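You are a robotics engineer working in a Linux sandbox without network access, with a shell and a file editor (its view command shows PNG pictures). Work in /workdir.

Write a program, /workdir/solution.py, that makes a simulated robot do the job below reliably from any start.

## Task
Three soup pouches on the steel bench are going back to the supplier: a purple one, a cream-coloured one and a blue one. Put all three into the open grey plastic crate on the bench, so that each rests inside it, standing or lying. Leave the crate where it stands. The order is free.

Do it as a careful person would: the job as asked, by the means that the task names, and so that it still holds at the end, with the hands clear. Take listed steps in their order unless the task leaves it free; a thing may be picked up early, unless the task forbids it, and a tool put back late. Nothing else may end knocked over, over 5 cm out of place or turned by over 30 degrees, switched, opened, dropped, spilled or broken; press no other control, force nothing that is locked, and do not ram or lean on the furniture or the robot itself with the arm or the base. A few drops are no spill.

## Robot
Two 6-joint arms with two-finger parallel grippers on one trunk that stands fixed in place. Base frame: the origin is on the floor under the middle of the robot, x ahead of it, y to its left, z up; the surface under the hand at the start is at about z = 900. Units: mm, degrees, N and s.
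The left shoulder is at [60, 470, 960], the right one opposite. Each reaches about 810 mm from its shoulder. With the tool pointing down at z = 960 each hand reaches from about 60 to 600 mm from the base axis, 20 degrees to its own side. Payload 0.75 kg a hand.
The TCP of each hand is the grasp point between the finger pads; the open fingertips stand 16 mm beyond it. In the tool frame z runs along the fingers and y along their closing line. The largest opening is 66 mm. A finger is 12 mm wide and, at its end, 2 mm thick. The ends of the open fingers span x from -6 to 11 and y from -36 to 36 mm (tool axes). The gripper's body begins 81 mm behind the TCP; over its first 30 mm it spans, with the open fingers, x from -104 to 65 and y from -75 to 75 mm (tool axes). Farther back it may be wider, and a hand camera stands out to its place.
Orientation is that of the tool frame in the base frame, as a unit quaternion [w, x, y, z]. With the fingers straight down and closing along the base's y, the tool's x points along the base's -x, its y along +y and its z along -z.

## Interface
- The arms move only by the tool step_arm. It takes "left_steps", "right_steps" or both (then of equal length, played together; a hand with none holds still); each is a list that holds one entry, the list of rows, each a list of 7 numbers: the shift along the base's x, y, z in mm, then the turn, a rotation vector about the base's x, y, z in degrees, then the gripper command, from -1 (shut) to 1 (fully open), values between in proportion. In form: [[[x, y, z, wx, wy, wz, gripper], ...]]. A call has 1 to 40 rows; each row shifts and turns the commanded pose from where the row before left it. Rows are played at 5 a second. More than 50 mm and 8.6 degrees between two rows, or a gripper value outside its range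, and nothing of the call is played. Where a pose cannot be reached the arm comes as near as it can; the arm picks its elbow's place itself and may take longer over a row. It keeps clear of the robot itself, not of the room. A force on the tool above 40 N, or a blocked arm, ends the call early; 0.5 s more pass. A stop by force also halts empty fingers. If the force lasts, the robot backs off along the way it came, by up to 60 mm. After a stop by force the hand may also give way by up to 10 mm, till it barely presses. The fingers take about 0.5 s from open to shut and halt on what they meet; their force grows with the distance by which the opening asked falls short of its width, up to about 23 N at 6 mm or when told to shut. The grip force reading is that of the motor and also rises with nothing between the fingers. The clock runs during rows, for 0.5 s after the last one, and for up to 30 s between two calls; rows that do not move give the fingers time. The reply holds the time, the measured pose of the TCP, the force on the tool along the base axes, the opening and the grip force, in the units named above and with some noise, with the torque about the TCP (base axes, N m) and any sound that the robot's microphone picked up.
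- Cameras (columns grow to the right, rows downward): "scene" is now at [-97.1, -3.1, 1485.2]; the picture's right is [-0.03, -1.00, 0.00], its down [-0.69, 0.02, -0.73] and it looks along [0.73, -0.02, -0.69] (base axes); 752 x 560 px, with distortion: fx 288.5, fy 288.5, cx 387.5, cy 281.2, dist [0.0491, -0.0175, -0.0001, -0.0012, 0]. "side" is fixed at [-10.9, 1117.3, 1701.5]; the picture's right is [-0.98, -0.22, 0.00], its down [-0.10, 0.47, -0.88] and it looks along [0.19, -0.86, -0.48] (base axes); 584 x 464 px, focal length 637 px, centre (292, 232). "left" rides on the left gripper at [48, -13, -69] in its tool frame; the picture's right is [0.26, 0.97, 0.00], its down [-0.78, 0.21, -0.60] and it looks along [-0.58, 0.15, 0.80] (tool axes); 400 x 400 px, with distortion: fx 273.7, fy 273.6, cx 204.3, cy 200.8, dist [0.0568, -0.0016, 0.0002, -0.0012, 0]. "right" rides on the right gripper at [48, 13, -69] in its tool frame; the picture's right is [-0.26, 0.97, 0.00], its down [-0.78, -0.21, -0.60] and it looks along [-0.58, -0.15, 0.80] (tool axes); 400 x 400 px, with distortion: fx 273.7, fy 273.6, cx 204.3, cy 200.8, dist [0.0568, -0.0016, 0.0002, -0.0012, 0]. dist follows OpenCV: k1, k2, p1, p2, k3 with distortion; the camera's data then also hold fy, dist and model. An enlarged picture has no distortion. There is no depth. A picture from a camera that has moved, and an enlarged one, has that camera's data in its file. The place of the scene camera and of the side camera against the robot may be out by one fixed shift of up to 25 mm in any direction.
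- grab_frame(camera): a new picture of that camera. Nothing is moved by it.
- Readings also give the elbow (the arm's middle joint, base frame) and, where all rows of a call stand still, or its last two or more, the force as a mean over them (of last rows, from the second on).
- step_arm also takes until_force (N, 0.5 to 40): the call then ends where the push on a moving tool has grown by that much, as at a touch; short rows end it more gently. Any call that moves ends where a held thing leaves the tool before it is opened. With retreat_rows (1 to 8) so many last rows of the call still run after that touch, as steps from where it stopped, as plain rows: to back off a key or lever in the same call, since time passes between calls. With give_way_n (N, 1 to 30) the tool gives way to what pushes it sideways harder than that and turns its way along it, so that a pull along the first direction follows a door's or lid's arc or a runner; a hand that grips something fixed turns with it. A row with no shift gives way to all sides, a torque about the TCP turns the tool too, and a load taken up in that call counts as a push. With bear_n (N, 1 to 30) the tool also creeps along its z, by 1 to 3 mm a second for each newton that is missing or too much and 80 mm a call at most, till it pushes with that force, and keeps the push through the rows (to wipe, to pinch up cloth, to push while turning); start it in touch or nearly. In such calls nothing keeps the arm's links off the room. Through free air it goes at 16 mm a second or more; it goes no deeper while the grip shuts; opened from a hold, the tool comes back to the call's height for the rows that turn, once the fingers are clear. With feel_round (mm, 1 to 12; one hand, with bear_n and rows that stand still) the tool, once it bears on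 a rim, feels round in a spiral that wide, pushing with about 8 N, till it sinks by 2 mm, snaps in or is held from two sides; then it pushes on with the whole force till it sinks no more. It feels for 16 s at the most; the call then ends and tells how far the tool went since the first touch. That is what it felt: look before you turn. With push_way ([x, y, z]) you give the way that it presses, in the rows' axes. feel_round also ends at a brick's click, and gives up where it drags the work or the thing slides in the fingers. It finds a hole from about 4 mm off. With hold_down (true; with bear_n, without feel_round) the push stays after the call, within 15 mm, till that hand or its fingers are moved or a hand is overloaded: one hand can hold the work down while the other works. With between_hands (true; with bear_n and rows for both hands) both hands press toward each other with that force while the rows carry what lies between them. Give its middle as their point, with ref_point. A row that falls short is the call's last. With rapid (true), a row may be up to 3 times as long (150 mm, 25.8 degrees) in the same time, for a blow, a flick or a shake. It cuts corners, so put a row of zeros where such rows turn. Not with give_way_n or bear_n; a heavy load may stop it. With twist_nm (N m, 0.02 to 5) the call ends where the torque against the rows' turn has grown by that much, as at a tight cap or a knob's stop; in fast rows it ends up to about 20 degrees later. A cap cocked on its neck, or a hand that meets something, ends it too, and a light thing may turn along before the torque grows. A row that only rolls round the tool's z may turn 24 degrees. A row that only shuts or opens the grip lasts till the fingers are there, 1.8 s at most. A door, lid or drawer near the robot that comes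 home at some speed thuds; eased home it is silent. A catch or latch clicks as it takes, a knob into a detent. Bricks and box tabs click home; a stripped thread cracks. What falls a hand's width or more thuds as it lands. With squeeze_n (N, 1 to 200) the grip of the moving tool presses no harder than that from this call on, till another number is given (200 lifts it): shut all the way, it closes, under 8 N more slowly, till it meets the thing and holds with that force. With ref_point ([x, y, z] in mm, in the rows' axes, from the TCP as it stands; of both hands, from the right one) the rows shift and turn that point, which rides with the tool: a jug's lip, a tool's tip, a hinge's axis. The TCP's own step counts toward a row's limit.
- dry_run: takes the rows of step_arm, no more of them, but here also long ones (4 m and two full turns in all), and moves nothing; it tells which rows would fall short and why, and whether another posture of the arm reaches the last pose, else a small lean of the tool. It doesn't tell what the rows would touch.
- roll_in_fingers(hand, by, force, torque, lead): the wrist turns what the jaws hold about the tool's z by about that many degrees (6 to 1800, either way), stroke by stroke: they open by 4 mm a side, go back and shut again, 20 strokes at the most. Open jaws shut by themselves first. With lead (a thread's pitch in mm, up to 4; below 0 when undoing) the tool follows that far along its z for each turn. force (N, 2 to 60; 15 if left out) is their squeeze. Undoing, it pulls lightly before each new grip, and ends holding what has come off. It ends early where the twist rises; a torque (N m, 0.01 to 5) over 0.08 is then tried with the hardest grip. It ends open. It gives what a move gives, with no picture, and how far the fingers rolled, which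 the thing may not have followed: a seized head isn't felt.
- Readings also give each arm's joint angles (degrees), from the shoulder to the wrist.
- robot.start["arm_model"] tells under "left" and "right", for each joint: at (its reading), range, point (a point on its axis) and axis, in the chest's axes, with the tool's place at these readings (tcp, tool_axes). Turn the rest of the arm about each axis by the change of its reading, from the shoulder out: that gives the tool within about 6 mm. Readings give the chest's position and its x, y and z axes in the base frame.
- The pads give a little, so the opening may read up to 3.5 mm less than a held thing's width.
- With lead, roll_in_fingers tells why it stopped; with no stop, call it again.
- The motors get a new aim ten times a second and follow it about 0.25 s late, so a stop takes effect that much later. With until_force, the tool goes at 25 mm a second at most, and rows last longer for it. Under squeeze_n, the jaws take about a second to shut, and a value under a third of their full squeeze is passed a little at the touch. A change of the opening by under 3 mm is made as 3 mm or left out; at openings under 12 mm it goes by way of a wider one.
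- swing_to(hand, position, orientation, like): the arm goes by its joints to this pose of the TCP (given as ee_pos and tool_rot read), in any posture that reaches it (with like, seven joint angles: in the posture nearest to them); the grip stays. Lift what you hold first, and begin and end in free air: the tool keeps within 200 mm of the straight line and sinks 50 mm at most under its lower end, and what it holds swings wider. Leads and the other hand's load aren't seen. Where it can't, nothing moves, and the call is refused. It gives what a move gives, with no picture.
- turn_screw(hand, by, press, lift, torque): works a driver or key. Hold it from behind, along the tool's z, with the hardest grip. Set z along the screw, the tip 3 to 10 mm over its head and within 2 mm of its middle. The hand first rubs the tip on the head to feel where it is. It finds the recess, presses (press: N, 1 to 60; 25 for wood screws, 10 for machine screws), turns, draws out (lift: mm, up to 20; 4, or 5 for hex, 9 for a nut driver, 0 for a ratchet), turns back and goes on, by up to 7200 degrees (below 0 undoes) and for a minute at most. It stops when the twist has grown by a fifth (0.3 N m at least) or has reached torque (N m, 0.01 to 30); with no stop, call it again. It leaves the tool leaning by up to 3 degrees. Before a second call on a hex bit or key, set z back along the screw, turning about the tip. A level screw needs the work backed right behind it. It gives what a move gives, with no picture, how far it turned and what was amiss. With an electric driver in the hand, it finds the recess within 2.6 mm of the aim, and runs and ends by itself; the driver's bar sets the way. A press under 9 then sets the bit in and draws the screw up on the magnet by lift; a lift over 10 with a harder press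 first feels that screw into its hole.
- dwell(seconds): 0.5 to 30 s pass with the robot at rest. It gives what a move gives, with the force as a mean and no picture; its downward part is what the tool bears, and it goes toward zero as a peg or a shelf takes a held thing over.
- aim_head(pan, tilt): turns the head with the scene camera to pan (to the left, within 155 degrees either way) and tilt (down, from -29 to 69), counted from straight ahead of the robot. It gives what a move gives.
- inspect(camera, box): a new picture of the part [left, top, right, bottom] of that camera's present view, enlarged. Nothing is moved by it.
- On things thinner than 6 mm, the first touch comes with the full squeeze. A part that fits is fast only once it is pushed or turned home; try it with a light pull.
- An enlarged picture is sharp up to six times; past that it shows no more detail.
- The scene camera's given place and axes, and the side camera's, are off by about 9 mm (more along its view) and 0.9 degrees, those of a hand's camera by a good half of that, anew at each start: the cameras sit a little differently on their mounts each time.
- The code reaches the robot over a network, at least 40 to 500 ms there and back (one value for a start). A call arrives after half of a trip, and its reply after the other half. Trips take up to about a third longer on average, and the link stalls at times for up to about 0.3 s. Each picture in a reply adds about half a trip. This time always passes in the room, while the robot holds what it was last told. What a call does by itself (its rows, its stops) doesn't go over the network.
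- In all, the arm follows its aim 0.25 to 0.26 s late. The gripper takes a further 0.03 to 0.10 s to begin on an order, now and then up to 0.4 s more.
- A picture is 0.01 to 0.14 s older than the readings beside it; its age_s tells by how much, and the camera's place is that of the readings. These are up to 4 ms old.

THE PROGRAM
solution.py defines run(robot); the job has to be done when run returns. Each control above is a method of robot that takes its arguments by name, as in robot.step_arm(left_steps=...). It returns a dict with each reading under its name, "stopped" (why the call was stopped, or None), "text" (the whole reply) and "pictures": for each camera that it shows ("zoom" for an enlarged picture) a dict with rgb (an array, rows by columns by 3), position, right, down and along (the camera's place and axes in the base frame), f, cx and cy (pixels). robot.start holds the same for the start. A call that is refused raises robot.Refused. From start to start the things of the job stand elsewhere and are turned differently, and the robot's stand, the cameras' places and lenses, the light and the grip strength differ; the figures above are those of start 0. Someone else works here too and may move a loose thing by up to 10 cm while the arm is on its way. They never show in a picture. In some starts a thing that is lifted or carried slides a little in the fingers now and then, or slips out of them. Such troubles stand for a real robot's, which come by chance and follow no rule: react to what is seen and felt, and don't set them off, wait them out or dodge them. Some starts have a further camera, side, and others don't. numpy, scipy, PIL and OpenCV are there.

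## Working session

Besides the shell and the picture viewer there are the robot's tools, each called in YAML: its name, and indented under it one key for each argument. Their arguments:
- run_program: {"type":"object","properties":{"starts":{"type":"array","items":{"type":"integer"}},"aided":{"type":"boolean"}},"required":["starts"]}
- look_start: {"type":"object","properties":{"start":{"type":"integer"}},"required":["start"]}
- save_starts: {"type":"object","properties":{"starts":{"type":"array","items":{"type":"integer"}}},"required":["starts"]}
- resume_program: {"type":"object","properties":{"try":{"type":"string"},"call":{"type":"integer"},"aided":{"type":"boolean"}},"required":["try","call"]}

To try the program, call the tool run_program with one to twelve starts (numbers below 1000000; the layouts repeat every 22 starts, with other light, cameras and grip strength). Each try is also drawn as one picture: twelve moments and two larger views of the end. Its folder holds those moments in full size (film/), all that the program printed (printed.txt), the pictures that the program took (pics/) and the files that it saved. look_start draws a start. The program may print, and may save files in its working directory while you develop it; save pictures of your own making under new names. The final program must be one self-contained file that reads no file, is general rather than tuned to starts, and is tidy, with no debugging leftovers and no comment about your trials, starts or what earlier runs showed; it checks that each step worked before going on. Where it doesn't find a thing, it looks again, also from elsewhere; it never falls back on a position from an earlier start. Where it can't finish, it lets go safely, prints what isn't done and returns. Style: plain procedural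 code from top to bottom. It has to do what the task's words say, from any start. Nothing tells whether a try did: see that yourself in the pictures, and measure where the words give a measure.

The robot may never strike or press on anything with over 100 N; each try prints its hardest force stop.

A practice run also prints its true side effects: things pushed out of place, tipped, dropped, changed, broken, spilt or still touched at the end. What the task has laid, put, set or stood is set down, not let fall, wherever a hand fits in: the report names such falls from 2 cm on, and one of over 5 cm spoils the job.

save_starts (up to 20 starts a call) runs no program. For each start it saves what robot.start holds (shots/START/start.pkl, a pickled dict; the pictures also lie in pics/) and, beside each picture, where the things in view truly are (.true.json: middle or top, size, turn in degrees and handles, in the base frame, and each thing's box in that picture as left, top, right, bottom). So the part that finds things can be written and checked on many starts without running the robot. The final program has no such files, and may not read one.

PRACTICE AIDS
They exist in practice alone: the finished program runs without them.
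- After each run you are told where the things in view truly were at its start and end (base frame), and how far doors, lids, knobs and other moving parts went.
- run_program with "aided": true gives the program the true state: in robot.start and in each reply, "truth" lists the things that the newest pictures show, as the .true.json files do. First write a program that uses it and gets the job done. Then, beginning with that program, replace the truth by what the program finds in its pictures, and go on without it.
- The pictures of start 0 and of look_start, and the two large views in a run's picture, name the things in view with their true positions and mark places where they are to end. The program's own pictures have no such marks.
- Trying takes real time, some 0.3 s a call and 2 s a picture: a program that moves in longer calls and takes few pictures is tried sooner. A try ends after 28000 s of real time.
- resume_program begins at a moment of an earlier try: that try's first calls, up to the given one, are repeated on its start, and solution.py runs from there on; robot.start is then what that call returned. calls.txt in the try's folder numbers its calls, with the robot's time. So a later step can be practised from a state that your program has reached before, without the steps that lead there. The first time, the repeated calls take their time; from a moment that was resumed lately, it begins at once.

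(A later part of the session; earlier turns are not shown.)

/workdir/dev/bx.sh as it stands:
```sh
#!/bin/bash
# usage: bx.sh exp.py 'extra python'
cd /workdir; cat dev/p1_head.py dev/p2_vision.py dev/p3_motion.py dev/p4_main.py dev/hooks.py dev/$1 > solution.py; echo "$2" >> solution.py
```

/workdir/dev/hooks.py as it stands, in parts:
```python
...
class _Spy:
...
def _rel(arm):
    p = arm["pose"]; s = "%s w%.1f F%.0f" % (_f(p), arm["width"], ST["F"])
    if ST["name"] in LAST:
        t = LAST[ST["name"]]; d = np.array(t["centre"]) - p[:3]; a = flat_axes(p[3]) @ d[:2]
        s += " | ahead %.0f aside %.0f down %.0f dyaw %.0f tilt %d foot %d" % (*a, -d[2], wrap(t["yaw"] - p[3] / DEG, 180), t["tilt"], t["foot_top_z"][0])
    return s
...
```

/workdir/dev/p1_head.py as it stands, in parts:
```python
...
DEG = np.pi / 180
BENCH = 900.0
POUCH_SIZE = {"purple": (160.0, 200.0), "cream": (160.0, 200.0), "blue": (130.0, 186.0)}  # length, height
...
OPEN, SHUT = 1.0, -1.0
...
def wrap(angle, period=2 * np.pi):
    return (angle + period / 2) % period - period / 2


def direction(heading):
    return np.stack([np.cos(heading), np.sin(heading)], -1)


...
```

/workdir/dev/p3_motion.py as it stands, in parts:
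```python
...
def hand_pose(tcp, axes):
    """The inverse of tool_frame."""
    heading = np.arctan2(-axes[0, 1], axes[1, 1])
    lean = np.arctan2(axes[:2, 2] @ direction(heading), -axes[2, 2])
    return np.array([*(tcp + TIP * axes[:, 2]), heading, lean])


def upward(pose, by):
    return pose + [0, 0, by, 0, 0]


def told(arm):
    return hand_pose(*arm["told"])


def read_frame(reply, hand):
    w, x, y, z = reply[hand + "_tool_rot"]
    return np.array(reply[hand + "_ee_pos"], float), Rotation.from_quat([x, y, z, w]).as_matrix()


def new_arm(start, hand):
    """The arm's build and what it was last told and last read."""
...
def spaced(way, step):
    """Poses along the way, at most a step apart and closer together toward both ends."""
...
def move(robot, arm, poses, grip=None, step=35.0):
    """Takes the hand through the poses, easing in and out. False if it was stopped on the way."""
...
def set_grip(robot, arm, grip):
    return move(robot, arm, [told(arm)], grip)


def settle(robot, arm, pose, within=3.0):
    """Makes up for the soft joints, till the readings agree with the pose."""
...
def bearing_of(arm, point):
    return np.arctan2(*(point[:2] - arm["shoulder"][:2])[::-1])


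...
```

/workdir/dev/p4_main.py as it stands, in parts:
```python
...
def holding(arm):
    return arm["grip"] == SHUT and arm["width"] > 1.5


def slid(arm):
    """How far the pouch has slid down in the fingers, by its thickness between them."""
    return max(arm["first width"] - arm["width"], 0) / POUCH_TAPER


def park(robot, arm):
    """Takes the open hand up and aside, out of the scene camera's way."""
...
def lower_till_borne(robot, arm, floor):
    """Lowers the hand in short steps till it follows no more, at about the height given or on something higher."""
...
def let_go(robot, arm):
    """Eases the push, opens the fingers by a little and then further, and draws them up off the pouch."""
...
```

```bash
cd /workdir && for s in 15 26 3; do sed -n 14,23p runs/017_start$s/calls.txt | tr '\n' ';'; echo; done; cat > dev/x_lift3.py <<'EOF'
def note(*a, **k): pass
def run(robot):
    robot = _Spy(robot)
    arm = new_arm(robot.start, "left"); ST["name"] = NAME
    g = -1.0 if SHORT is None else (arm["width"] - SHORT) / 33 - 1
    zs = np.diff(spaced([[0, 0, 0, 0, 0], [0, 0, 26, 0, 0]], 4)[:, 2], prepend=0)
    for k in range(N):
        r = robot.step_arm(left_steps=[[[0, 0, float(dz), 0, 0, 0, float(g)] for dz in [*zs, 0]]], **KW)
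        arm["pose"], arm["width"] = hand_pose(*read_frame(r, "left")), r["left_gripper_width"]
        ST["F"] = r["left_grip_force"]
        print("%.1f" % r["time"], _rel(arm), "STOP " + r["stopped"][:60] if r["stopped"] else "")
        if r["stopped"]: print([l for l in r["text"].splitlines() if "sound" in l or "thud" in l]); break
    r = robot.dwell(seconds=1); robot.grab_frame(camera="scene"); print(_rel(arm))
EOF
dev/bx.sh x_lift3.py 'NAME="blue"; SHORT=None; KW={}; N=1'
```

```text
14 51.5 s inspect;15 54.5 s step_arm;16 56.5 s step_arm;17 59.4 s step_arm;18 62.2 s step_arm;19 64.7 s step_arm;20 66.3 s step_arm;21 68.1 s step_arm;22 71.0 s step_arm;23 72.8 s step_arm;
14 50.8 s grab_frame;15 51.0 s inspect;16 53.9 s step_arm;17 54.9 s step_arm;18 56.9 s step_arm;19 59.6 s step_arm;20 62.4 s step_arm;21 65.1 s step_arm;22 66.6 s step_arm;23 68.4 s step_arm;
14 53.3 s step_arm;15 54.4 s step_arm;16 55.5 s step_arm;17 57.5 s step_arm;18 60.4 s step_arm;19 63.2 s step_arm;20 65.8 s step_arm;21 67.4 s step_arm;22 69.3 s step_arm;23 71.2 s step_arm;
```

resume_program:
  try: "runs/017_start15"
  call: 18
  aided: true

```text
start 15: the program ran to its end; ended at 67 s after 3 calls; force stops 0; side effects: broccoli soup pouch was let fall 5 cm into its place; picture: runs/018_start15/film.png
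truly, at the start (base frame, mm): pepper bisque pouch middle [415.0, 244.0, 1000.0], turned -10.0 degrees; returns crate middle [424.0, -50.0, 985.0], turned -170.0 degrees; spinach soup pouch middle [372.0, -379.0, 1000.0], turned -79.0 degrees; broccoli soup pouch middle [445.0, 381.0, 993.0], turned 75.0 degrees; thermometer key middle [580.0, 470.0, 919.0], slid to -0.0 (shut 0.0, open 2.0); sponge middle [578.0, -440.0, 916.0]; probe thermometer middle [580.0, 380.0, 909.0], turned -90.0 degrees; tub lid middle [595.0, 620.0, 904.0], turned -90.0 degrees; printer switch middle [670.0, 430.0, 918.0], turned to -24.0 degrees (shut -24.0, open 24.0); feed key middle [699.0, 445.0, 954.0], slid to -0.0 (shut 0.0, open 2.0); print key middle [699.0, 515.0, 954.0], slid to -0.0 (shut 0.0, open 2.0)
truly, at the end (base frame, mm): pepper bisque pouch middle [415.0, 244.0, 1000.0], turned -10.0 degrees; returns crate middle [424.0, -50.0, 985.0], turned -170.0 degrees; spinach soup pouch middle [372.0, -379.0, 1000.0], turned -79.0 degrees; broccoli soup pouch middle [470.0, 401.0, 993.0], turned 61.0 degrees; probe thermometer middle [580.0, 380.0, 909.0], turned -90.0 degrees; thermometer key middle [580.0, 470.0, 919.0], slid to -0.0 (shut 0.0, open 2.0); printer switch middle [670.0, 430.0, 918.0], turned to -24.0 degrees (shut -24.0, open 24.0); feed key middle [699.0, 445.0, 954.0], slid to -0.0 (shut 0.0, open 2.0); tub lid middle [750.0, 300.0, 1030.0], turned -80.0 degrees; print key middle [699.0, 515.0, 954.0], slid to -0.0 (shut 0.0, open 2.0); tub lid middle [595.0, 620.0, 904.0], turned -90.0 degrees; carrot ginger soup tub middle [750.0, 300.0, 966.0], turned -80.0 degrees; top bench drawer unit drawer middle [591.0, 505.0, 766.0], slid to 0.0 (shut 0.0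, open 635.0); empty quart tub middle [750.0, 150.0, 966.0], turned -90.0 degrees; label printer middle [815.0, 480.0, 950.0], turned -90.0 degrees; shop scale tare button middle [726.0, 690.0, 964.0], slid to -0.0 (shut 0.0, open 2.0)
truly, parts that move: thermometer key slides from 0 (shut) to 2 (open) mm: -0 at the start, -0 to -0 on the way, -0 at the end; printer switch turns from -24 (shut) to 24 (open) degrees: -24 at the start, -24 to -24 on the way, -24 at the end; feed key slides from 0 (shut) to 2 (open) mm: -0 at the start, -0 to -0 on the way, -0 at the end; print key slides from 0 (shut) to 2 (open) mm: -0 at the start, -0 to -0 on the way, -0 at the end; top bench drawer unit drawer slides from 0 (shut) to 635 (open) mm: 0 at the start, 0 to 0 on the way, 0 at the end; shop scale tare button slides from 0 (shut) to 2 (open) mm: -0 at the start, -0 to -0 on the way, -0 at the end
64.8 (441 378 1107 -105 21) w0.0 F22 | ahead -30 aside 22 down 114 dyaw -14 tilt 0 foot 900 STOP stopped in row 8 (left hand): the held thing left the tool; 
[]
(441 378 1107 -105 21) w0.0 F22 | ahead -30 aside 22 down 114 dyaw -14 tilt 0 foot 900
```

```bash
cd /workdir && dev/bx.sh x_lift3.py 'NAME="blue"; SHORT=7; KW={}; N=1'
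```

```text
(no output)
```

resume_program:
  try: "runs/017_start15"
  call: 18
  aided: true

```text
start 15: the program ran to its end; ended at 67 s after 3 calls; force stops 0; side effects: pint/cap was pushed out of place; probe was pushed out of place; broccoli pouch was dropped, not set down; broccoli soup pouch was let fall 12 cm into its place; picture: runs/019_start15/film.png
truly, at the start (base frame, mm): pepper bisque pouch middle [415.0, 244.0, 1000.0], turned -10.0 degrees; returns crate middle [424.0, -50.0, 985.0], turned -170.0 degrees; spinach soup pouch middle [372.0, -379.0, 1000.0], turned -79.0 degrees; broccoli soup pouch middle [445.0, 381.0, 993.0], turned 75.0 degrees; thermometer key middle [580.0, 470.0, 919.0], slid to -0.0 (shut 0.0, open 2.0); sponge middle [578.0, -440.0, 916.0]; probe thermometer middle [580.0, 380.0, 909.0], turned -90.0 degrees; tub lid middle [595.0, 620.0, 904.0], turned -90.0 degrees; printer switch middle [670.0, 430.0, 918.0], turned to -24.0 degrees (shut -24.0, open 24.0); feed key middle [699.0, 445.0, 954.0], slid to -0.0 (shut 0.0, open 2.0); print key middle [699.0, 515.0, 954.0], slid to -0.0 (shut 0.0, open 2.0)
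truly, at the end (base frame, mm): pepper bisque pouch middle [415.0, 244.0, 1000.0], turned -10.0 degrees; returns crate middle [424.0, -50.0, 985.0], turned -170.0 degrees; spinach soup pouch middle [372.0, -379.0, 1000.0], turned -79.0 degrees; broccoli soup pouch middle [554.0, 572.0, 921.0], turned 161.0 degrees; probe thermometer middle [569.0, 388.0, 909.0], turned -137.0 degrees; thermometer key middle [635.0, 449.0, 919.0], slid to -0.0 (shut 0.0, open 2.0); printer switch middle [670.0, 430.0, 918.0], turned to -24.0 degrees (shut -24.0, open 24.0); feed key middle [699.0, 445.0, 954.0], slid to -0.0 (shut 0.0, open 2.0); tub lid middle [750.0, 300.0, 1030.0], turned -80.0 degrees; print key middle [699.0, 515.0, 954.0], slid to -0.0 (shut 0.0, open 2.0); carrot ginger soup tub middle [750.0, 300.0, 966.0], turned -80.0 degrees; top bench drawer unit drawer middle [591.0, 505.0, 766.0], slid to 0.0 (shut 0.0, open 635.0); tub lid middle [657.0, 664.0, 904.0], turned -80.0 degrees; empty quart tub middle [750.0, 150.0, 966.0], turned -90.0 degrees; label printer middle [815.0, 480.0, 950.0], turned -90.0 degrees; shop scale tare button middle [726.0, 690.0, 964.0], slid to -0.0 (shut 0.0, open 2.0)
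truly, parts that move: thermometer key slides from 0 (shut) to 2 (open) mm: -0 at the start, -0 to -0 on the way, -0 at the end; printer switch turns from -24 (shut) to 24 (open) degrees: -24 at the start, -24 to -24 on the way, -24 at the end; feed key slides from 0 (shut) to 2 (open) mm: -0 at the start, -0 to -0 on the way, -0 at the end; print key slides from 0 (shut) to 2 (open) mm: -0 at the start, -0 to -0 on the way, -0 at the end; top bench drawer unit drawer slides from 0 (shut) to 635 (open) mm: 0 at the start, 0 to 0 on the way, 0 at the end; shop scale tare button slides from 0 (shut) to 2 (open) mm: -0 at the start, -0 to -0 on the way, -0 at the end; printer cover turns from 0 (shut) to 100 (open) degrees: -0 at the start, -0 to -0 on the way, -0 at the end
64.7 (441 378 1107 -105 21) w13.6 F0 | ahead -217 aside 58 down 186 dyaw 86 tilt 95 foot 873 STOP stopped in row 8 (left hand): the held thing left the tool; 
[]
(441 378 1107 -105 21) w13.6 F0 | ahead -217 aside 58 down 186 dyaw 86 tilt 95 foot 873
```

resume_program:
  try: "runs/017_start26"
  call: 20
  aided: true

```text
start 26: the program ran to its end; ended at 67 s after 3 calls; force stops 0; side effects: broccoli pouch was dropped, not set down; broccoli soup pouch was let fall 12 cm into its place; picture: runs/020_start26/film.png
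truly, at the start (base frame, mm): pepper bisque pouch middle [420.0, 131.0, 1000.0], turned -17.0 degrees; returns crate middle [442.0, -156.0, 985.0], turned -89.0 degrees; spinach soup pouch middle [395.0, -447.0, 1000.0], turned 177.0 degrees; broccoli soup pouch middle [328.0, 356.0, 993.0], turned 136.0 degrees; sponge middle [578.0, -490.0, 916.0]; thermometer key middle [580.0, 420.0, 919.0], slid to -0.0 (shut 0.0, open 2.0); probe thermometer middle [580.0, 330.0, 909.0], turned -90.0 degrees; tub lid middle [595.0, 570.0, 904.0], turned -90.0 degrees; soup kettle heat dial middle [668.0, -320.0, 952.0], turned to 140.0 degrees (shut 210.0, open 0.0); print key middle [699.0, 465.0, 954.0], slid to -0.0 (shut 0.0, open 2.0)
truly, at the end (base frame, mm): pepper bisque pouch middle [420.0, 131.0, 1000.0], turned -17.0 degrees; returns crate middle [442.0, -156.0, 985.0], turned -89.0 degrees; spinach soup pouch middle [395.0, -447.0, 1000.0], turned 177.0 degrees; broccoli soup pouch middle [379.0, 548.0, 921.0], turned -174.0 degrees; thermometer key middle [580.0, 420.0, 919.0], slid to -0.0 (shut 0.0, open 2.0); probe thermometer middle [580.0, 330.0, 909.0], turned -90.0 degrees; printer switch middle [670.0, 380.0, 918.0], turned to -24.0 degrees (shut -24.0, open 24.0); tub lid middle [595.0, 570.0, 904.0], turned -90.0 degrees; feed key middle [699.0, 395.0, 954.0], slid to -0.0 (shut 0.0, open 2.0); print key middle [699.0, 465.0, 954.0], slid to -0.0 (shut 0.0, open 2.0)
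truly, parts that move: thermometer key slides from 0 (shut) to 2 (open) mm: -0 at the start, -0 to -0 on the way, -0 at the end; soup kettle heat dial turns from 210 (shut) to 0 (open) degrees: 140 at the start, 140 to 140 on the way, 140 at the end; print key slides from 0 (shut) to 2 (open) mm: -0 at the start, -0 to -0 on the way, -0 at the end; printer switch turns from -24 (shut) to 24 (open) degrees: -24 at the start, -24 to -24 on the way, -24 at the end; feed key slides from 0 (shut) to 2 (open) mm: -0 at the start, -0 to -0 on the way, -0 at the end; top bench drawer unit drawer slides from 0 (shut) to 635 (open) mm: 0 at the start, 0 to 0 on the way, 0 at the end
65.1 (323 357 1110 -45 20) w7.9 F0 | ahead -96 aside 174 down 189 dyaw 52 tilt 95 foot 873 STOP stopped in row 9 (left hand): the held thing left the tool; 
[]
(323 357 1110 -45 20) w7.9 F0 | ahead -96 aside 174 down 189 dyaw 51 tilt 95 foot 873
```

```bash
cd /workdir && cat > dev/x_drop.py <<'EOF'
def note(*a, **k): pass
def run(robot):
    robot = _Spy(robot)
    arms = {h: new_arm(robot.start, h) for h in ("left", "right")}
    for a in arms.values(): park(robot, a)
    robot.grab_frame(camera="scene")
    rng = np.random.default_rng(int(abs(robot.start["pictures"]["scene"]["position"][0]) * 1000))
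    for name, hand in (("cream", "right"), ("blue", "left")):
        arm = arms[hand]; ST["name"] = name; home = np.array(LAST[name]["centre"][:2]); out = []
        h0 = LAST[name]["yaw"] * DEG; h0 = h0 if abs(wrap(h0 - bearing_of(arm, home))) < np.pi / 2 else wrap(h0 + np.pi)
        for depth, lean, height in CASES:
            t = LAST[name]
            if t["tilt"] > 20: break
            h = h0 + wrap(t["yaw"] * DEG - h0, np.pi)
            pick = np.array([*t["centre"][:2], BENCH + POUCH_SIZE[name][1] - depth, h, lean * DEG])
            above = upward(pick, depth + 19)
            move(robot, arm, [upward(told(arm), max(0, above[2] + 10 - told(arm)[2])), upward(above, 10), above], OPEN); settle(robot, arm, above)
            move(robot, arm, [told(arm) + pick - above], step=20); settle(robot, arm, pick, 4)
            set_grip(robot, arm, SHUT); w0 = arm["first width"] = arm["width"]
            goal = upward(told(arm), height + 5 + rng.uniform(-2, 2)); goal[:2] += np.clip(home - pick[:2], -15, 15); goal[3] += np.clip(h0 - h, -.1, .1)
            move(robot, arm, [goal], step=8)
            ev = "d%d w%.0f" % (depth, w0)
            if holding(arm) and slid(arm) < 8:
                u = LAST[name]; g = (arm["width"] + 4) / 33 - 1
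                r = robot.step_arm(**{hand + "_steps": [[[0.0] * 6 + [float(v)] for v in (g, g, g, -1, -1, -1)]]})
                arm["width"] = r[hand + "_gripper_width"]; v = LAST[name]
                ev += " h%d t%d>w%.0f d%.0f y%.0f t%d" % (u["foot_top_z"][0] - 900, u["tilt"], arm["width"], np.linalg.norm(np.array(u["centre"][:2]) - v["centre"][:2]), wrap(u["yaw"] - v["yaw"], 180), v["tilt"])
            elif holding(arm): lower_till_borne(robot, arm, pick[2]); ev += " slid"
            else: ev += " lost"
            let_go(robot, arm); robot.grab_frame(camera="scene")
            if LAST[name]["tilt"] > 20: ev += " FELL"
            out.append(ev)
        print(name, " | ".join(out))
        park(robot, arm)
EOF
dev/bx.sh x_drop.py 'CASES=[(70,15,55)]*4+[(62,20,55)]*4+[(53,20,55)]*3'
```

```text
(no output)
```

run_program:
  starts: [0,5,13,17]
  aided: true

```text
start 0: the program ran to its end; ended at 133 s after 71 calls; force stops 0; side effects: broccoli pouch is still touched; broccoli pouch was dropped, not set down; spinach soup pouch was let fall 4 cm into its place; broccoli soup pouch was let fall 14 cm into its place; picture: runs/021_start0/film.png
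truly, at the start (base frame, mm): pepper bisque pouch middle [242.0, 235.0, 1000.0], turned -95.0 degrees; returns crate middle [380.0, -81.0, 985.0], turned -7.0 degrees; spinach soup pouch middle [366.0, -429.0, 1000.0], turned -14.0 degrees; broccoli soup pouch middle [317.0, 420.0, 993.0], turned -174.0 degrees; sponge middle [528.0, -490.0, 916.0]; thermometer key middle [530.0, 420.0, 919.0], slid to -0.0 (shut 0.0, open 2.0); probe thermometer middle [530.0, 330.0, 909.0], turned -90.0 degrees; tub lid middle [545.0, 570.0, 904.0], turned -90.0 degrees; print key middle [649.0, 465.0, 954.0], slid to -0.0 (shut 0.0, open 2.0); soup kettle heat dial middle [618.0, -320.0, 952.0], turned to 140.0 degrees (shut 210.0, open 0.0); printer switch middle [620.0, 380.0, 918.0], turned to -24.0 degrees (shut -24.0, open 24.0); feed key middle [649.0, 395.0, 954.0], slid to -0.0 (shut 0.0, open 2.0); tub lid middle [545.0, 710.0, 904.0], turned -90.0 degrees
truly, at the end (base frame, mm): pepper bisque pouch middle [242.0, 235.0, 1000.0], turned -95.0 degrees; returns crate middle [380.0, -81.0, 985.0], turned -7.0 degrees; spinach soup pouch middle [511.0, -483.0, 951.0], turned 84.0 degrees; broccoli soup pouch middle [139.0, 332.0, 894.0], turned 178.0 degrees; sponge middle [531.0, -493.0, 921.0]
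truly, parts that move: thermometer key slides from 0 (shut) to 2 (open) mm: -0 at the start, -0 to -0 on the way, -0 at the end; print key slides from 0 (shut) to 2 (open) mm: -0 at the start, -0 to -0 on the way, -0 at the end; soup kettle heat dial turns from 210 (shut) to 0 (open) degrees: 140 at the start, 140 to 140 on the way, 140 at the end; printer switch turns from -24 (shut) to 24 (open) degrees: -24 at the start, -24 to -24 on the way, -24 at the end; feed key slides from 0 (shut) to 2 (open) mm: -0 at the start, -0 to -0 on the way, -0 at the end; top bench drawer unit drawer slides from 0 (shut) to 635 (open) mm: 0 at the start, 0 to 0 on the way, 0 at the end; shop scale tare button slides from 0 (shut) to 2 (open) mm: -0 at the start, -0 to -0 on the way, -0 at the end
cream d70 w21 h56 t1>w5 d35 y1 t2 | d70 w21 slid | d70 w21 h61 t0>w0 d156 y82 t78 FELL
blue d70 w24 h52 t1>w8 d13 y-2 t0 | d70 w24 h54 t1>w0 d194 y8 t88 FELL

start 5: the program ran to its end; ended at 540 s after 293 calls; force stops 0; side effects: spinach pouch was dropped, not set down; broccoli pouch was dropped, not set down; spinach soup pouch was let fall 6 cm into its place; broccoli soup pouch was let fall 6 cm into its place; picture: runs/021_start5/film.png
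truly, at the start (base frame, mm): pepper bisque pouch middle [425.0, 223.0, 1000.0], turned -176.0 degrees; returns crate middle [434.0, -59.0, 985.0], turned -179.0 degrees; spinach soup pouch middle [479.0, -343.0, 1000.0], turned -6.0 degrees; broccoli soup pouch middle [389.0, 349.0, 993.0], turned -156.0 degrees; thermometer key middle [580.0, 470.0, 919.0], slid to -0.0 (shut 0.0, open 2.0); sponge middle [578.0, -440.0, 916.0]; probe thermometer middle [580.0, 380.0, 909.0], turned -90.0 degrees; tub lid middle [595.0, 620.0, 904.0], turned -90.0 degrees; printer switch middle [670.0, 430.0, 918.0], turned to -24.0 degrees (shut -24.0, open 24.0); feed key middle [699.0, 445.0, 954.0], slid to -0.0 (shut 0.0, open 2.0)
truly, at the end (base frame, mm): pepper bisque pouch middle [425.0, 223.0, 1000.0], turned -176.0 degrees; returns crate middle [434.0, -59.0, 985.0], turned -179.0 degrees; spinach soup pouch middle [477.0, -343.0, 1000.0], turned -7.0 degrees; broccoli soup pouch middle [356.0, 358.0, 993.0], turned -164.0 degrees
truly, parts that move: thermometer key slides from 0 (shut) to 2 (open) mm: -0 at the start, -0 to -0 on the way, -0 at the end; printer switch turns from -24 (shut) to 24 (open) degrees: -24 at the start, -24 to -24 on the way, -24 at the end; feed key slides from 0 (shut) to 2 (open) mm: -0 at the start, -0 to -0 on the way, -0 at the end; soup kettle heat dial turns from 210 (shut) to 0 (open) degrees: 140 at the start, 140 to 140 on the way, 140 at the end; print key slides from 0 (shut) to 2 (open) mm: -0 at the start, -0 to -0 on the way, -0 at the end; top bench drawer unit drawer slides from 0 (shut) to 635 (open) mm: 0 at the start, 0 to 0 on the way, 0 at the end
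cream d70 w19 h65 t1>w0 d53 y-1 t0 | d70 w18 h50 t1>w3 d35 y-2 t1 | d70 w19 h45 t1>w4 d22 y-3 t1 | d70 w19 h54 t0>w3 d2 y-1 t0 | d62 w18 h54 t0>w2 d3 y-2 t0 | d62 w17 h61 t1>w0 d42 y-11 t0 | d62 w17 h52 t1>w0 d49 y-5 t0 | d62 w16 h60 t1>w0 d27 y-14 t0 | d53 w15 h60 t0>w0 d43 y0 t0 | d53 w14 h52 t1>w0 d22 y3 t0 | d53 w14 h59 t0>w0 d0 y0 t0
blue d70 w22 h49 t2>w8 d17 y1 t3 | d70 w21 h57 t0>w5 d2 y1 t0 | d70 w21 h59 t0>w5 d14 y5 t1 | d70 w22 h57 t0>w6 d13 y5 t3 | d62 w19 h58 t0>w3 d1 y2 t0 | d62 w19 h62 t0>w0 d30 y14 t0 | d62 w20 h50 t2>w5 d41 y6 t1 | d62 w19 h58 t0>w0 d1 y0 t0 | d53 w17 h63 t1>w0 d40 y7 t0 | d53 w18 h41 t2>w4 d29 y1 t2 | d53 w17 h48 t1>w0 d34 y8 t0

start 13: the program ran to its end; ended at 591 s after 304 calls; force stops 0; side effects: spinach pouch was dropped, not set down; broccoli pouch was dropped, not set down; spinach soup pouch was let fall 6 cm into its place; broccoli soup pouch was let fall 5 cm into its place; picture: runs/021_start13/film.png
truly, at the start (base frame, mm): pepper bisque pouch middle [380.0, 180.0, 1000.0], turned 0.0 degrees; returns crate middle [488.0, -85.0, 985.0], turned -95.0 degrees; spinach soup pouch middle [451.0, -475.0, 1000.0], turned 113.0 degrees; broccoli soup pouch middle [366.0, 295.0, 993.0], turned 126.0 degrees; sponge middle [578.0, -490.0, 916.0]; thermometer key middle [580.0, 420.0, 919.0], slid to -0.0 (shut 0.0, open 2.0); probe thermometer middle [580.0, 330.0, 909.0], turned -90.0 degrees; tub lid middle [595.0, 570.0, 904.0], turned -90.0 degrees; soup kettle heat dial middle [668.0, -320.0, 952.0], turned to 140.0 degrees (shut 210.0, open 0.0); print key middle [699.0, 465.0, 954.0], slid to -0.0 (shut 0.0, open 2.0); printer switch middle [670.0, 380.0, 918.0], turned to -24.0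 degrees (shut -24.0, open 24.0)
truly, at the end (base frame, mm): pepper bisque pouch middle [380.0, 180.0, 1000.0], turned 0.0 degrees; returns crate middle [488.0, -85.0, 985.0], turned -95.0 degrees; spinach soup pouch middle [472.0, -463.0, 1000.0], turned 115.0 degrees; broccoli soup pouch middle [381.0, 311.0, 993.0], turned 152.0 degrees
truly, parts that move: thermometer key slides from 0 (shut) to 2 (open) mm: -0 at the start, -0 to -0 on the way, -0 at the end; soup kettle heat dial turns from 210 (shut) to 0 (open) degrees: 140 at the start, 140 to 140 on the way, 140 at the end; print key slides from 0 (shut) to 2 (open) mm: -0 at the start, -0 to -0 on the way, -0 at the end; printer switch turns from -24 (shut) to 24 (open) degrees: -24 at the start, -24 to -24 on the way, -24 at the end; feed key slides from 0 (shut) to 2 (open) mm: -0 at the start, -0 to -0 on the way, -0 at the end; top bench drawer unit drawer slides from 0 (shut) to 635 (open) mm: 0 at the start, 0 to 0 on the way, 0 at the end
cream d70 w20 h62 t1>w3 d12 y-3 t5 | d70 w20 h56 t1>w4 d46 y1 t0 | d70 w20 h57 t1>w5 d10 y-3 t4 | d70 w20 h56 t1>w5 d30 y-1 t4 | d62 w18 h58 t2>w2 d26 y-2 t1 | d62 w18 h56 t0>w4 d9 y2 t6 | d62 w18 h56 t1>w3 d10 y-4 t5 | d62 w19 h62 t1>w2 d4 y-2 t2 | d53 w16 h59 t1>w0 d16 y-4 t0 | d53 w15 h54 t0>w1 d6 y-3 t0 | d53 w16 h62 t1>w0 d28 y-1 t0
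blue d70 w22 h50 t1>w9 d28 y-1 t4 | d70 w21 h55 t1>w6 d8 y-4 t1 | d70 w21 h55 t2>w7 d11 y-5 t4 | d70 w21 h57 t1>w6 d12 y-5 t3 | d62 w19 h55 t1>w5 d10 y-6 t4 | d62 w20 h56 t2>w4 d7 y-3 t1 | d62 w19 h59 t2>w3 d13 y-6 t6 | d62 w20 h57 t2>w4 d8 y-4 t3 | d53 w17 h59 t1>w0 d33 y-10 t0 | d53 w18 h38 t2>w6 d21 y-2 t2 | d53 w17 h57 t1>w0 d24 y-11 t0

start 17: the program ran to its end; ended at 606 s after 292 calls; force stops 0; side effects: spinach pouch was dropped, not set down; broccoli pouch was dropped, not set down; spinach soup pouch was let fall 5 cm into its place; broccoli soup pouch was let fall 6 cm into its place; picture: runs/021_start17/film.png
truly, at the start (base frame, mm): pepper bisque pouch middle [438.0, 265.0, 1000.0], turned 2.0 degrees; returns crate middle [491.0, -54.0, 985.0], turned 11.0 degrees; spinach soup pouch middle [411.0, -451.0, 1000.0], turned -39.0 degrees; broccoli soup pouch middle [383.0, 379.0, 993.0], turned 52.0 degrees; thermometer key middle [630.0, 470.0, 919.0], slid to -0.0 (shut 0.0, open 2.0); sponge middle [628.0, -440.0, 916.0]; probe thermometer middle [630.0, 380.0, 909.0], turned -90.0 degrees
truly, at the end (base frame, mm): pepper bisque pouch middle [438.0, 265.0, 1000.0], turned 2.0 degrees; returns crate middle [491.0, -54.0, 985.0], turned 11.0 degrees; spinach soup pouch middle [405.0, -454.0, 1000.0], turned -35.0 degrees; broccoli soup pouch middle [368.0, 368.0, 993.0], turned 37.0 degrees
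truly, parts that move: thermometer key slides from 0 (shut) to 2 (open) mm: -0 at the start, -0 to -0 on the way, -0 at the end; soup kettle heat dial turns from 210 (shut) to 0 (open) degrees: 140 at the start, 140 to 140 on the way, 140 at the end; printer switch turns from -24 (shut) to 24 (open) degrees: -24 at the start, -24 to -24 on the way, -24 at the end; feed key slides from 0 (shut) to 2 (open) mm: -0 at the start, -0 to -0 on the way, -0 at the end; print key slides from 0 (shut) to 2 (open) mm: -0 at the start, -0 to -0 on the way, -0 at the end; top bench drawer unit drawer slides from 0 (shut) to 635 (open) mm: 0 at the start, 0 to 0 on the way, 0 at the end
cream d70 w21 h53 t1>w6 d30 y-1 t4 | d70 w19 h58 t1>w3 d33 y1 t1 | d70 w21 h47 t2>w6 d29 y-1 t2 | d70 w19 h57 t1>w4 d12 y2 t6 | d62 w17 h57 t1>w2 d1 y-1 t0 | d62 w17 h55 t0>w2 d1 y0 t0 | d62 w17 h57 t0>w2 d8 y1 t0 | d62 w17 h58 t1>w2 d3 y1 t1 | d53 w15 h56 t0>w0 d1 y1 t0 | d53 w14 h59 t0>w0 d9 y-2 t0 | d53 w14 h57 t0>w0 d4 y-5 t0
blue d70 w22 h52 t1>w8 d5 y1 t3 | d70 w22 h53 t0>w7 d1 y1 t1 | d70 w21 h60 t0>w4 d3 y1 t1 | d70 w21 h56 t0>w5 d1 y1 t0 | d62 w19 h58 t0>w3 d2 y1 t1 | d62 w20 h61 t0>w2 d29 y1 t7 | d62 w20 h59 t0>w3 d7 y3 t1 | d62 w19 h54 t0>w4 d1 y2 t0 | d53 w17 h60 t0>w0 d0 y0 t0 | d53 w17 h61 t0>w0 d36 y6 t0 | d53 w17 h58 t0>w0 d8 y2 t0
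```

```bash
cd /workdir && cat > dev/x_lift4.py <<'EOF'
def note(*a, **k): pass
def run(robot):
    robot = _Spy(robot)
    arms = {h: new_arm(robot.start, h) for h in ("left", "right")}
    for a in arms.values(): park(robot, a)
    robot.grab_frame(camera="scene")
    res = {c: [] for c in CASES}; todo = list(CASES * CYCLES)
    for name, hand in (("blue", "left"), ("cream", "right")):
        arm = arms[hand]; ST["name"] = name; home = np.array(LAST[name]["centre"][:2]); fresh = True
        h0 = LAST[name]["yaw"] * DEG; h0 = h0 if abs(wrap(h0 - bearing_of(arm, home))) < np.pi / 2 else wrap(h0 + np.pi)
        while todo:
            t = LAST[name]
            if t["tilt"] > 20: break
            case = todo.pop(0); step, stages = case
            h = h0 + wrap(t["yaw"] * DEG - h0, np.pi)
            pick = np.array([*t["centre"][:2], BENCH + POUCH_SIZE[name][1] - DEPTH, h, 15 * DEG])
            above = upward(pick, DEPTH + 19)
            if fresh:
                move(robot, arm, [upward(told(arm), max(0, above[2] + 10 - told(arm)[2])), upward(above, 10), above], OPEN); settle(robot, arm, above)
                move(robot, arm, [told(arm) + pick - above], step=20); settle(robot, arm, pick, 4); z0 = told(arm)
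            set_grip(robot, arm, SHUT); arm["first width"] = arm["width"]; ev = []
            for k in range(stages):
                move(robot, arm, [upward(z0, 78 * (k + 1) / stages)], step=step)
                ev.append("%.0f" % slid(arm) if holding(arm) else "L")
                if not holding(arm): break
            if holding(arm) and slid(arm) < 9: move(robot, arm, [upward(z0, -6)], step=15)
            elif holding(arm): lower_till_borne(robot, arm, pick[2])
            if not holding(arm):
                robot.grab_frame(camera="scene"); u = LAST[name]
                ev.append("(d%.0f t%d)" % (np.linalg.norm(np.array(u["centre"][:2]) - t["centre"][:2]), u["tilt"]))
            fresh = not holding(arm) or slid(arm) >= 9
            if fresh: let_go(robot, arm); robot.grab_frame(camera="scene")
            else:
                set_grip(robot, arm, 0.3); move(robot, arm, [z0]); u = LAST[name]
                if np.linalg.norm(np.array(u["centre"][:2]) - arm["pose"][:2]) > 18: fresh = True; let_go(robot, arm)
            if LAST[name]["tilt"] > 20: ev.append("FELL")
            res[case].append("/".join(ev) if set(ev) != {"0"} else ".")
        park(robot, arm)
    for c in CASES: print(c, " ".join(res[c]))
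EOF
dev/bx.sh x_lift4.py 'DEPTH=68; CASES=[(4,1),(4,1),(4,3)]; CYCLES=18'
```

```text
(no output)
```

run_program:
  starts: [15,26,12,2,1,3]
  aided: true

```text
start 15: the program ran to its end; ended at 893 s after 408 calls; force stops 0; side effects: none; picture: runs/022_start15/film.png
truly, at the start (base frame, mm): pepper bisque pouch middle [415.0, 244.0, 1000.0], turned -10.0 degrees; returns crate middle [424.0, -50.0, 985.0], turned -170.0 degrees; spinach soup pouch middle [372.0, -379.0, 1000.0], turned -79.0 degrees; broccoli soup pouch middle [445.0, 381.0, 993.0], turned 75.0 degrees; thermometer key middle [580.0, 470.0, 919.0], slid to -0.0 (shut 0.0, open 2.0); sponge middle [578.0, -440.0, 916.0]; probe thermometer middle [580.0, 380.0, 909.0], turned -90.0 degrees; tub lid middle [595.0, 620.0, 904.0], turned -90.0 degrees; printer switch middle [670.0, 430.0, 918.0], turned to -24.0 degrees (shut -24.0, open 24.0); feed key middle [699.0, 445.0, 954.0], slid to -0.0 (shut 0.0, open 2.0); print key middle [699.0, 515.0, 954.0], slid to -0.0 (shut 0.0, open 2.0)
truly, at the end (base frame, mm): pepper bisque pouch middle [414.0, 241.0, 1000.0], turned -14.0 degrees; returns crate middle [424.0, -50.0, 985.0], turned -170.0 degrees; spinach soup pouch middle [372.0, -379.0, 1000.0], turned -79.0 degrees; broccoli soup pouch middle [455.0, 322.0, 993.0], turned 72.0 degrees; probe thermometer middle [580.0, 380.0, 909.0], turned -90.0 degrees; thermometer key middle [580.0, 470.0, 919.0], slid to -0.0 (shut 0.0, open 2.0); tub lid middle [750.0, 300.0, 1030.0], turned -80.0 degrees; feed key middle [699.0, 445.0, 954.0], slid to -0.0 (shut 0.0, open 2.0); carrot ginger soup tub middle [750.0, 300.0, 966.0], turned -80.0 degrees;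 print key middle [699.0, 515.0, 954.0], slid to -0.0 (shut 0.0, open 2.0); empty quart tub middle [750.0, 150.0, 966.0], turned -90.0 degrees; tub lid middle [595.0, 620.0, 904.0], turned -90.0 degrees
truly, parts that move: thermometer key slides from 0 (shut) to 2 (open) mm: -0 at the start, -0 to -0 on the way, -0 at the end; printer switch turns from -24 (shut) to 24 (open) degrees: -24 at the start, -24 to -24 on the way, -24 at the end; feed key slides from 0 (shut) to 2 (open) mm: -0 at the start, -0 to -0 on the way, -0 at the end; print key slides from 0 (shut) to 2 (open) mm: -0 at the start, -0 to -0 on the way, -0 at the end; top bench drawer unit drawer slides from 0 (shut) to 635 (open) mm: 0 at the start, 0 to 0 on the way, 0 at the end; shop scale tare button slides from 0 (shut) to 2 (open) mm: -0 at the start, -0 to -0 on the way, -0 at the end; printer cover turns from 0 (shut) to 100 (open) degrees: -0 at the start, -0 to -0 on the way, -0 at the end
(4, 1) . . 1 . . L/(d9 t0) . . . . 5 . . . . 32 . . . 54 . . 13 . . . . 16 . . 8 1 . 5 4 L/(d17 t0)
(4, 1) . . 1 . . L/(d9 t0) . . . . 5 . . . . 32 . . . 54 . . 13 . . . . 16 . . 8 1 . 5 4 L/(d17 t0)
(4, 3) 0/0/1 . . . . . . 0/34/34 6/6/6 . . . . 0/1/0 . . 0/51/52 .

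start 26: the program ran to its end; ended at 923 s after 451 calls; force stops 0; side effects: broccoli pouch on the floor; picture: runs/022_start26/film.png
truly, at the start (base frame, mm): pepper bisque pouch middle [420.0, 131.0, 1000.0], turned -17.0 degrees; returns crate middle [442.0, -156.0, 985.0], turned -89.0 degrees; spinach soup pouch middle [395.0, -447.0, 1000.0], turned 177.0 degrees; broccoli soup pouch middle [328.0, 356.0, 993.0], turned 136.0 degrees; sponge middle [578.0, -490.0, 916.0]; thermometer key middle [580.0, 420.0, 919.0], slid to -0.0 (shut 0.0, open 2.0); probe thermometer middle [580.0, 330.0, 909.0], turned -90.0 degrees; tub lid middle [595.0, 570.0, 904.0], turned -90.0 degrees; soup kettle heat dial middle [668.0, -320.0, 952.0], turned to 140.0 degrees (shut 210.0, open 0.0); print key middle [699.0, 465.0, 954.0], slid to -0.0 (shut 0.0, open 2.0)
truly, at the end (base frame, mm): pepper bisque pouch middle [420.0, 131.0, 1000.0], turned -17.0 degrees; returns crate middle [442.0, -156.0, 985.0], turned -89.0 degrees; spinach soup pouch middle [344.0, -504.0, 1000.0], turned -155.0 degrees; broccoli soup pouch middle [125.0, 1018.0, 21.0], turned -1.0 degrees
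truly, parts that move: thermometer key slides from 0 (shut) to 2 (open) mm: -0 at the start, -0 to -0 on the way, -0 at the end; soup kettle heat dial turns from 210 (shut) to 0 (open) degrees: 140 at the start, 140 to 140 on the way, 140 at the end; print key slides from 0 (shut) to 2 (open) mm: -0 at the start, -0 to -0 on the way, -0 at the end; printer switch turns from -24 (shut) to 24 (open) degrees: -24 at the start, -24 to -24 on the way, -24 at the end; feed key slides from 0 (shut) to 2 (open) mm: -0 at the start, -0 to -0 on the way, -0 at the end; top bench drawer unit drawer slides from 0 (shut) to 635 (open) mm: 0 at the start, 0 to 0 on the way, 0 at the end
(4, 1) . 53 . . 56 . . 19 . . . . 5 . . . L/(d88 t10)/FELL 1 . . . . 12 15 . . . . 3 62 . 16 . . . 3
(4, 1) . 53 . . 56 . . 19 . . . . 5 . . . L/(d88 t10)/FELL 1 . . . . 12 15 . . . . 3 62 . 16 . . . 3
(4, 3) . . . . . 21/21/21 . . . . 26/26/26 . . . . 0/4/4 0/49/49 .

start 12: the program ran to its end; ended at 1106 s after 479 calls; force stops 0; side effects: broccoli pouch on the floor; picture: runs/022_start12/film.png
truly, at the start (base frame, mm): pepper bisque pouch middle [484.0, 263.0, 1000.0], turned -14.0 degrees; returns crate middle [438.0, -21.0, 985.0], turned 95.0 degrees; spinach soup pouch middle [444.0, -398.0, 1000.0], turned 122.0 degrees; broccoli soup pouch middle [378.0, 359.0, 993.0], turned 5.0 degrees; thermometer key middle [630.0, 520.0, 919.0], slid to -0.0 (shut 0.0, open 2.0); probe thermometer middle [630.0, 430.0, 909.0], turned -90.0 degrees; sponge middle [628.0, -390.0, 916.0]
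truly, at the end (base frame, mm): pepper bisque pouch middle [484.0, 263.0, 1000.0], turned -14.0 degrees; returns crate middle [438.0, -21.0, 985.0], turned 95.0 degrees; spinach soup pouch middle [400.0, -398.0, 1000.0], turned 111.0 degrees; broccoli soup pouch middle [-25.0, 377.0, 16.0], turned -103.0 degrees
truly, parts that move: thermometer key slides from 0 (shut) to 2 (open) mm: -0 at the start, -0 to -0 on the way, -0 at the end; printer switch turns from -24 (shut) to 24 (open) degrees: -24 at the start, -24 to -24 on the way, -24 at the end; feed key slides from 0 (shut) to 2 (open) mm: -0 at the start, -0 to -0 on the way, -0 at the end; top bench drawer unit drawer slides from 0 (shut) to 635 (open) mm: 0 at the start, 0 to 0 on the way, 0 at the end; print key slides from 0 (shut) to 2 (open) mm: -0 at the start, -0 to -0 on the way, -0 at the end; soup kettle heat dial turns from 210 (shut) to 0 (open) degrees: 140 at the start, 140 to 140 on the way, 140 at the end
(4, 1) 2 53 . 41 . . 9 . 29 L/(d378 t97)/FELL . . . L/(d26 t0) 2 . . . 34 . . 24 24 56 . . . . . . . 29 . 15 . .
(4, 1) 2 53 . 41 . . 9 . 29 L/(d378 t97)/FELL . . . L/(d26 t0) 2 . . . 34 . . 24 24 56 . . . . . . . 29 . 15 . .
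(4, 3) . . 0/0/5 2/2/2 1/1/1 3/3/3 . . . . 0/2/0 . 20/20/20 . . . 2/2/2 .

start 2: the program ran to its end; ended at 896 s after 410 calls; force stops 0; side effects: none; picture: runs/022_start2/film.png
truly, at the start (base frame, mm): pepper bisque pouch middle [396.0, 253.0, 1000.0], turned -3.0 degrees; returns crate middle [468.0, -23.0, 985.0], turned -87.0 degrees; spinach soup pouch middle [423.0, -394.0, 1000.0], turned 73.0 degrees; broccoli soup pouch middle [411.0, 377.0, 993.0], turned -107.0 degrees; thermometer key middle [580.0, 470.0, 919.0], slid to -0.0 (shut 0.0, open 2.0); sponge middle [578.0, -440.0, 916.0]; probe thermometer middle [580.0, 380.0, 909.0], turned -90.0 degrees; tub lid middle [595.0, 620.0, 904.0], turned -90.0 degrees; printer switch middle [670.0, 430.0, 918.0], turned to -24.0 degrees (shut -24.0, open 24.0); feed key middle [699.0, 445.0, 954.0], slid to -0.0 (shut 0.0, open 2.0)
truly, at the end (base frame, mm): pepper bisque pouch middle [408.0, 229.0, 1000.0], turned 8.0 degrees; returns crate middle [468.0, -23.0, 985.0], turned -87.0 degrees; spinach soup pouch middle [423.0, -394.0, 1000.0], turned 73.0 degrees; broccoli soup pouch middle [463.0, 313.0, 993.0], turned -110.0 degrees; probe thermometer middle [580.0, 380.0, 909.0], turned -90.0 degrees; thermometer key middle [580.0, 470.0, 919.0], slid to -0.0 (shut 0.0, open 2.0); tub lid middle [750.0, 300.0, 1030.0], turned -80.0 degrees; printer switch middle [670.0, 430.0, 918.0], turned to -24.0 degrees (shut -24.0, open 24.0); feed key middle [699.0, 445.0, 954.0], slid to -0.0 (shut 0.0, open 2.0); carrot ginger soup tub middle [750.0, 300.0, 966.0], turned -80.0 degrees; print key middle [699.0, 515.0, 954.0], slid to -0.0 (shut 0.0, open 2.0); empty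 quart tub middle [750.0, 150.0, 966.0], turned -90.0 degrees; tub lid middle [595.0, 620.0, 904.0], turned -90.0 degrees
truly, parts that move: thermometer key slides from 0 (shut) to 2 (open) mm: -0 at the start, -0 to -0 on the way, -0 at the end; printer switch turns from -24 (shut) to 24 (open) degrees: -24 at the start, -24 to -24 on the way, -24 at the end; feed key slides from 0 (shut) to 2 (open) mm: -0 at the start, -0 to -0 on the way, -0 at the end; print key slides from 0 (shut) to 2 (open) mm: -0 at the start, -0 to -0 on the way, -0 at the end; top bench drawer unit drawer slides from 0 (shut) to 635 (open) mm: 0 at the start, 0 to 0 on the way, 0 at the end
(4, 1) 2 4 . . 4 . . . . . . . . 24 . 16 . . 32 . . . 32 2 . . . 50 . . . . 4 . . .
(4, 1) 2 4 . . 4 . . . . . . . . 24 . 16 . . 32 . . . 32 2 . . . 50 . . . . 4 . . .
(4, 3) . . . . 0/6/6 . . . 0/0/60 . . . . . 4/4/4 3/3/3 . .

start 1: the program ran to its end; ended at 902 s after 440 calls; force stops 0; side effects: none; picture: runs/022_start1/film.png
truly, at the start (base frame, mm): pepper bisque pouch middle [354.0, 166.0, 1000.0], turned 9.0 degrees; returns crate middle [420.0, -107.0, 985.0], turned 95.0 degrees; spinach soup pouch middle [372.0, -485.0, 1000.0], turned 110.0 degrees; broccoli soup pouch middle [447.0, 321.0, 993.0], turned 173.0 degrees; sponge middle [578.0, -490.0, 916.0]; thermometer key middle [580.0, 420.0, 919.0], slid to -0.0 (shut 0.0, open 2.0); probe thermometer middle [580.0, 330.0, 909.0], turned -90.0 degrees; tub lid middle [595.0, 570.0, 904.0], turned -90.0 degrees; soup kettle heat dial middle [668.0, -320.0, 952.0], turned to 140.0 degrees (shut 210.0, open 0.0); print key middle [699.0, 465.0, 954.0], slid to -0.0 (shut 0.0, open 2.0)
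truly, at the end (base frame, mm): pepper bisque pouch middle [354.0, 166.0, 1000.0], turned 9.0 degrees; returns crate middle [420.0, -107.0, 985.0], turned 95.0 degrees; spinach soup pouch middle [372.0, -485.0, 1000.0], turned 110.0 degrees; broccoli soup pouch middle [445.0, 351.0, 993.0], turned 153.0 degrees
truly, parts that move: thermometer key slides from 0 (shut) to 2 (open) mm: -0 at the start, -0 to -0 on the way, -0 at the end; soup kettle heat dial turns from 210 (shut) to 0 (open) degrees: 140 at the start, 140 to 140 on the way, 140 at the end; print key slides from 0 (shut) to 2 (open) mm: -0 at the start, -0 to -0 on the way, -0 at the end; printer switch turns from -24 (shut) to 24 (open) degrees: -24 at the start, -24 to -24 on the way, -24 at the end; feed key slides from 0 (shut) to 2 (open) mm: -0 at the start, -0 to -0 on the way, -0 at the end; top bench drawer unit drawer slides from 0 (shut) to 635 (open) mm: 0 at the start, 0 to 0 on the way, 0 at the end; shop scale tare button slides from 0 (shut) to 2 (open) mm: -0 at the start, -0 to -0 on the way, -0 at the end; printer cover turns from 0 (shut) to 100 (open) degrees: -0 at the start, -0 to -0 on the way, -0 at the end
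(4, 1) . . . 14 3 . . 27 . . . . . . . . 2 . . . . . . . 15 . . . . . . 15 . 18 . .
(4, 1) . . . 14 3 . . 27 . . . . . . . . 2 . . . . . . . 15 . . . . . . 15 . 18 . .
(4, 3) . . . . . . . . . . . . 13/13/13 . 0/2/2 . . 13/13/13

start 3: the program ran to its end; ended at 982 s after 468 calls; force stops 0; side effects: none; picture: runs/022_start3/film.png
truly, at the start (base frame, mm): pepper bisque pouch middle [409.0, 298.0, 1000.0], turned -141.0 degrees; returns crate middle [469.0, -87.0, 985.0], turned -174.0 degrees; spinach soup pouch middle [414.0, -448.0, 1000.0], turned 79.0 degrees; broccoli soup pouch middle [466.0, 454.0, 993.0], turned 94.0 degrees; sponge middle [628.0, -440.0, 916.0]; probe thermometer middle [630.0, 380.0, 909.0], turned -90.0 degrees
truly, at the end (base frame, mm): pepper bisque pouch middle [409.0, 298.0, 1000.0], turned -141.0 degrees; returns crate middle [469.0, -87.0, 985.0], turned -174.0 degrees; spinach soup pouch middle [414.0, -448.0, 1000.0], turned 79.0 degrees; broccoli soup pouch middle [404.0, 690.0, 993.0], turned 105.0 degrees
truly, parts that move: printer switch turns from -24 (shut) to 24 (open) degrees: -24 at the start, -24 to -24 on the way, -24 at the end; feed key slides from 0 (shut) to 2 (open) mm: -0 at the start, -0 to -0 on the way, -0 at the end; print key slides from 0 (shut) to 2 (open) mm: -0 at the start, -0 to -0 on the way, -0 at the end; top bench drawer unit drawer slides from 0 (shut) to 635 (open) mm: 0 at the start, 0 to 0 on the way, 0 at the end; shop scale tare button slides from 0 (shut) to 2 (open) mm: -0 at the start, -0 to -0 on the way, -0 at the end; second bench drawer unit drawer slides from 0 (shut) to 635 (open) mm: 0 at the start, 0 to 0 on the way, 0 at the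 end
(4, 1) . . . 22 . . . 71 . 3 . 23 . 74 . . . . 16 . . 1 . L/(d41 t0) . . . 2 . . 42 1 . . . .
(4, 1) . . . 22 . . . 71 . 3 . 23 . 74 . . . . 16 . . 1 . L/(d41 t0) . . . 2 . . 42 1 . . . .
(4, 3) 22/22/22 . . . . . . 17/17/17 . . . . . . 0/60/61 0/38/38 . 0/0/L/(d53 t0)
```

```bash
cd /workdir && cat > dev/x_lean.py <<'EOF'
def note(*a, **k): pass
def run(robot):
    robot = _Spy(robot)
    arms = {h: new_arm(robot.start, h) for h in ("left", "right")}
    for a in arms.values(): park(robot, a)
    robot.grab_frame(camera="scene")
    for name, hand, depth, off, lean in CASES:
        arm = arms[hand]; ST["name"] = name; t = LAST[name]; home = np.array(t["centre"][:2]); out = []
        if t["tilt"] > 20: continue
        h = t["yaw"] * DEG; h = h if abs(wrap(h - bearing_of(arm, home))) < np.pi / 2 else wrap(h + np.pi)
        pick = np.array([*(home + off * direction(h)), BENCH + POUCH_SIZE[name][1] - depth, h, lean * DEG])
        above = upward(pick, depth + 19)
        move(robot, arm, [upward(told(arm), max(0, above[2] + 10 - told(arm)[2])), upward(above, 10), above], OPEN); settle(robot, arm, above)
        move(robot, arm, [told(arm) + pick - above], step=20); settle(robot, arm, pick, 4); z0 = told(arm)
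        set_grip(robot, arm, SHUT); arm["first width"] = arm["width"]
        def log():
            u = LAST[name]; d = np.array(u["centre"]) - arm["pose"][:3]
            out.append("L%d:t%d a%d f%d w%.0f" % (round(arm["pose"][4] / DEG), u["tilt"], d[:2] @ direction(arm["pose"][3]), arm["pose"][2] - u["foot_top_z"][0], arm["width"]))
        log(); move(robot, arm, [upward(z0, 100)], step=8); log()
        for L in (35, 50, 62, 74, 60, 48, 36):
            p = upward(z0, 100); p[4] = L * DEG; move(robot, arm, [p]); log()
        move(robot, arm, [upward(z0, 40)]); lower_till_borne(robot, arm, pick[2]); let_go(robot, arm); robot.grab_frame(camera="scene")
        print(name[0], depth, off, " | ".join(out))
EOF
dev/bx.sh x_lean.py 'CASES=[("cream","right",68,0,15),("cream","right",68,-8,15),("cream","right",68,-15,15),("cream","right",63,-5,20)]'
```

```text
(no output)
```

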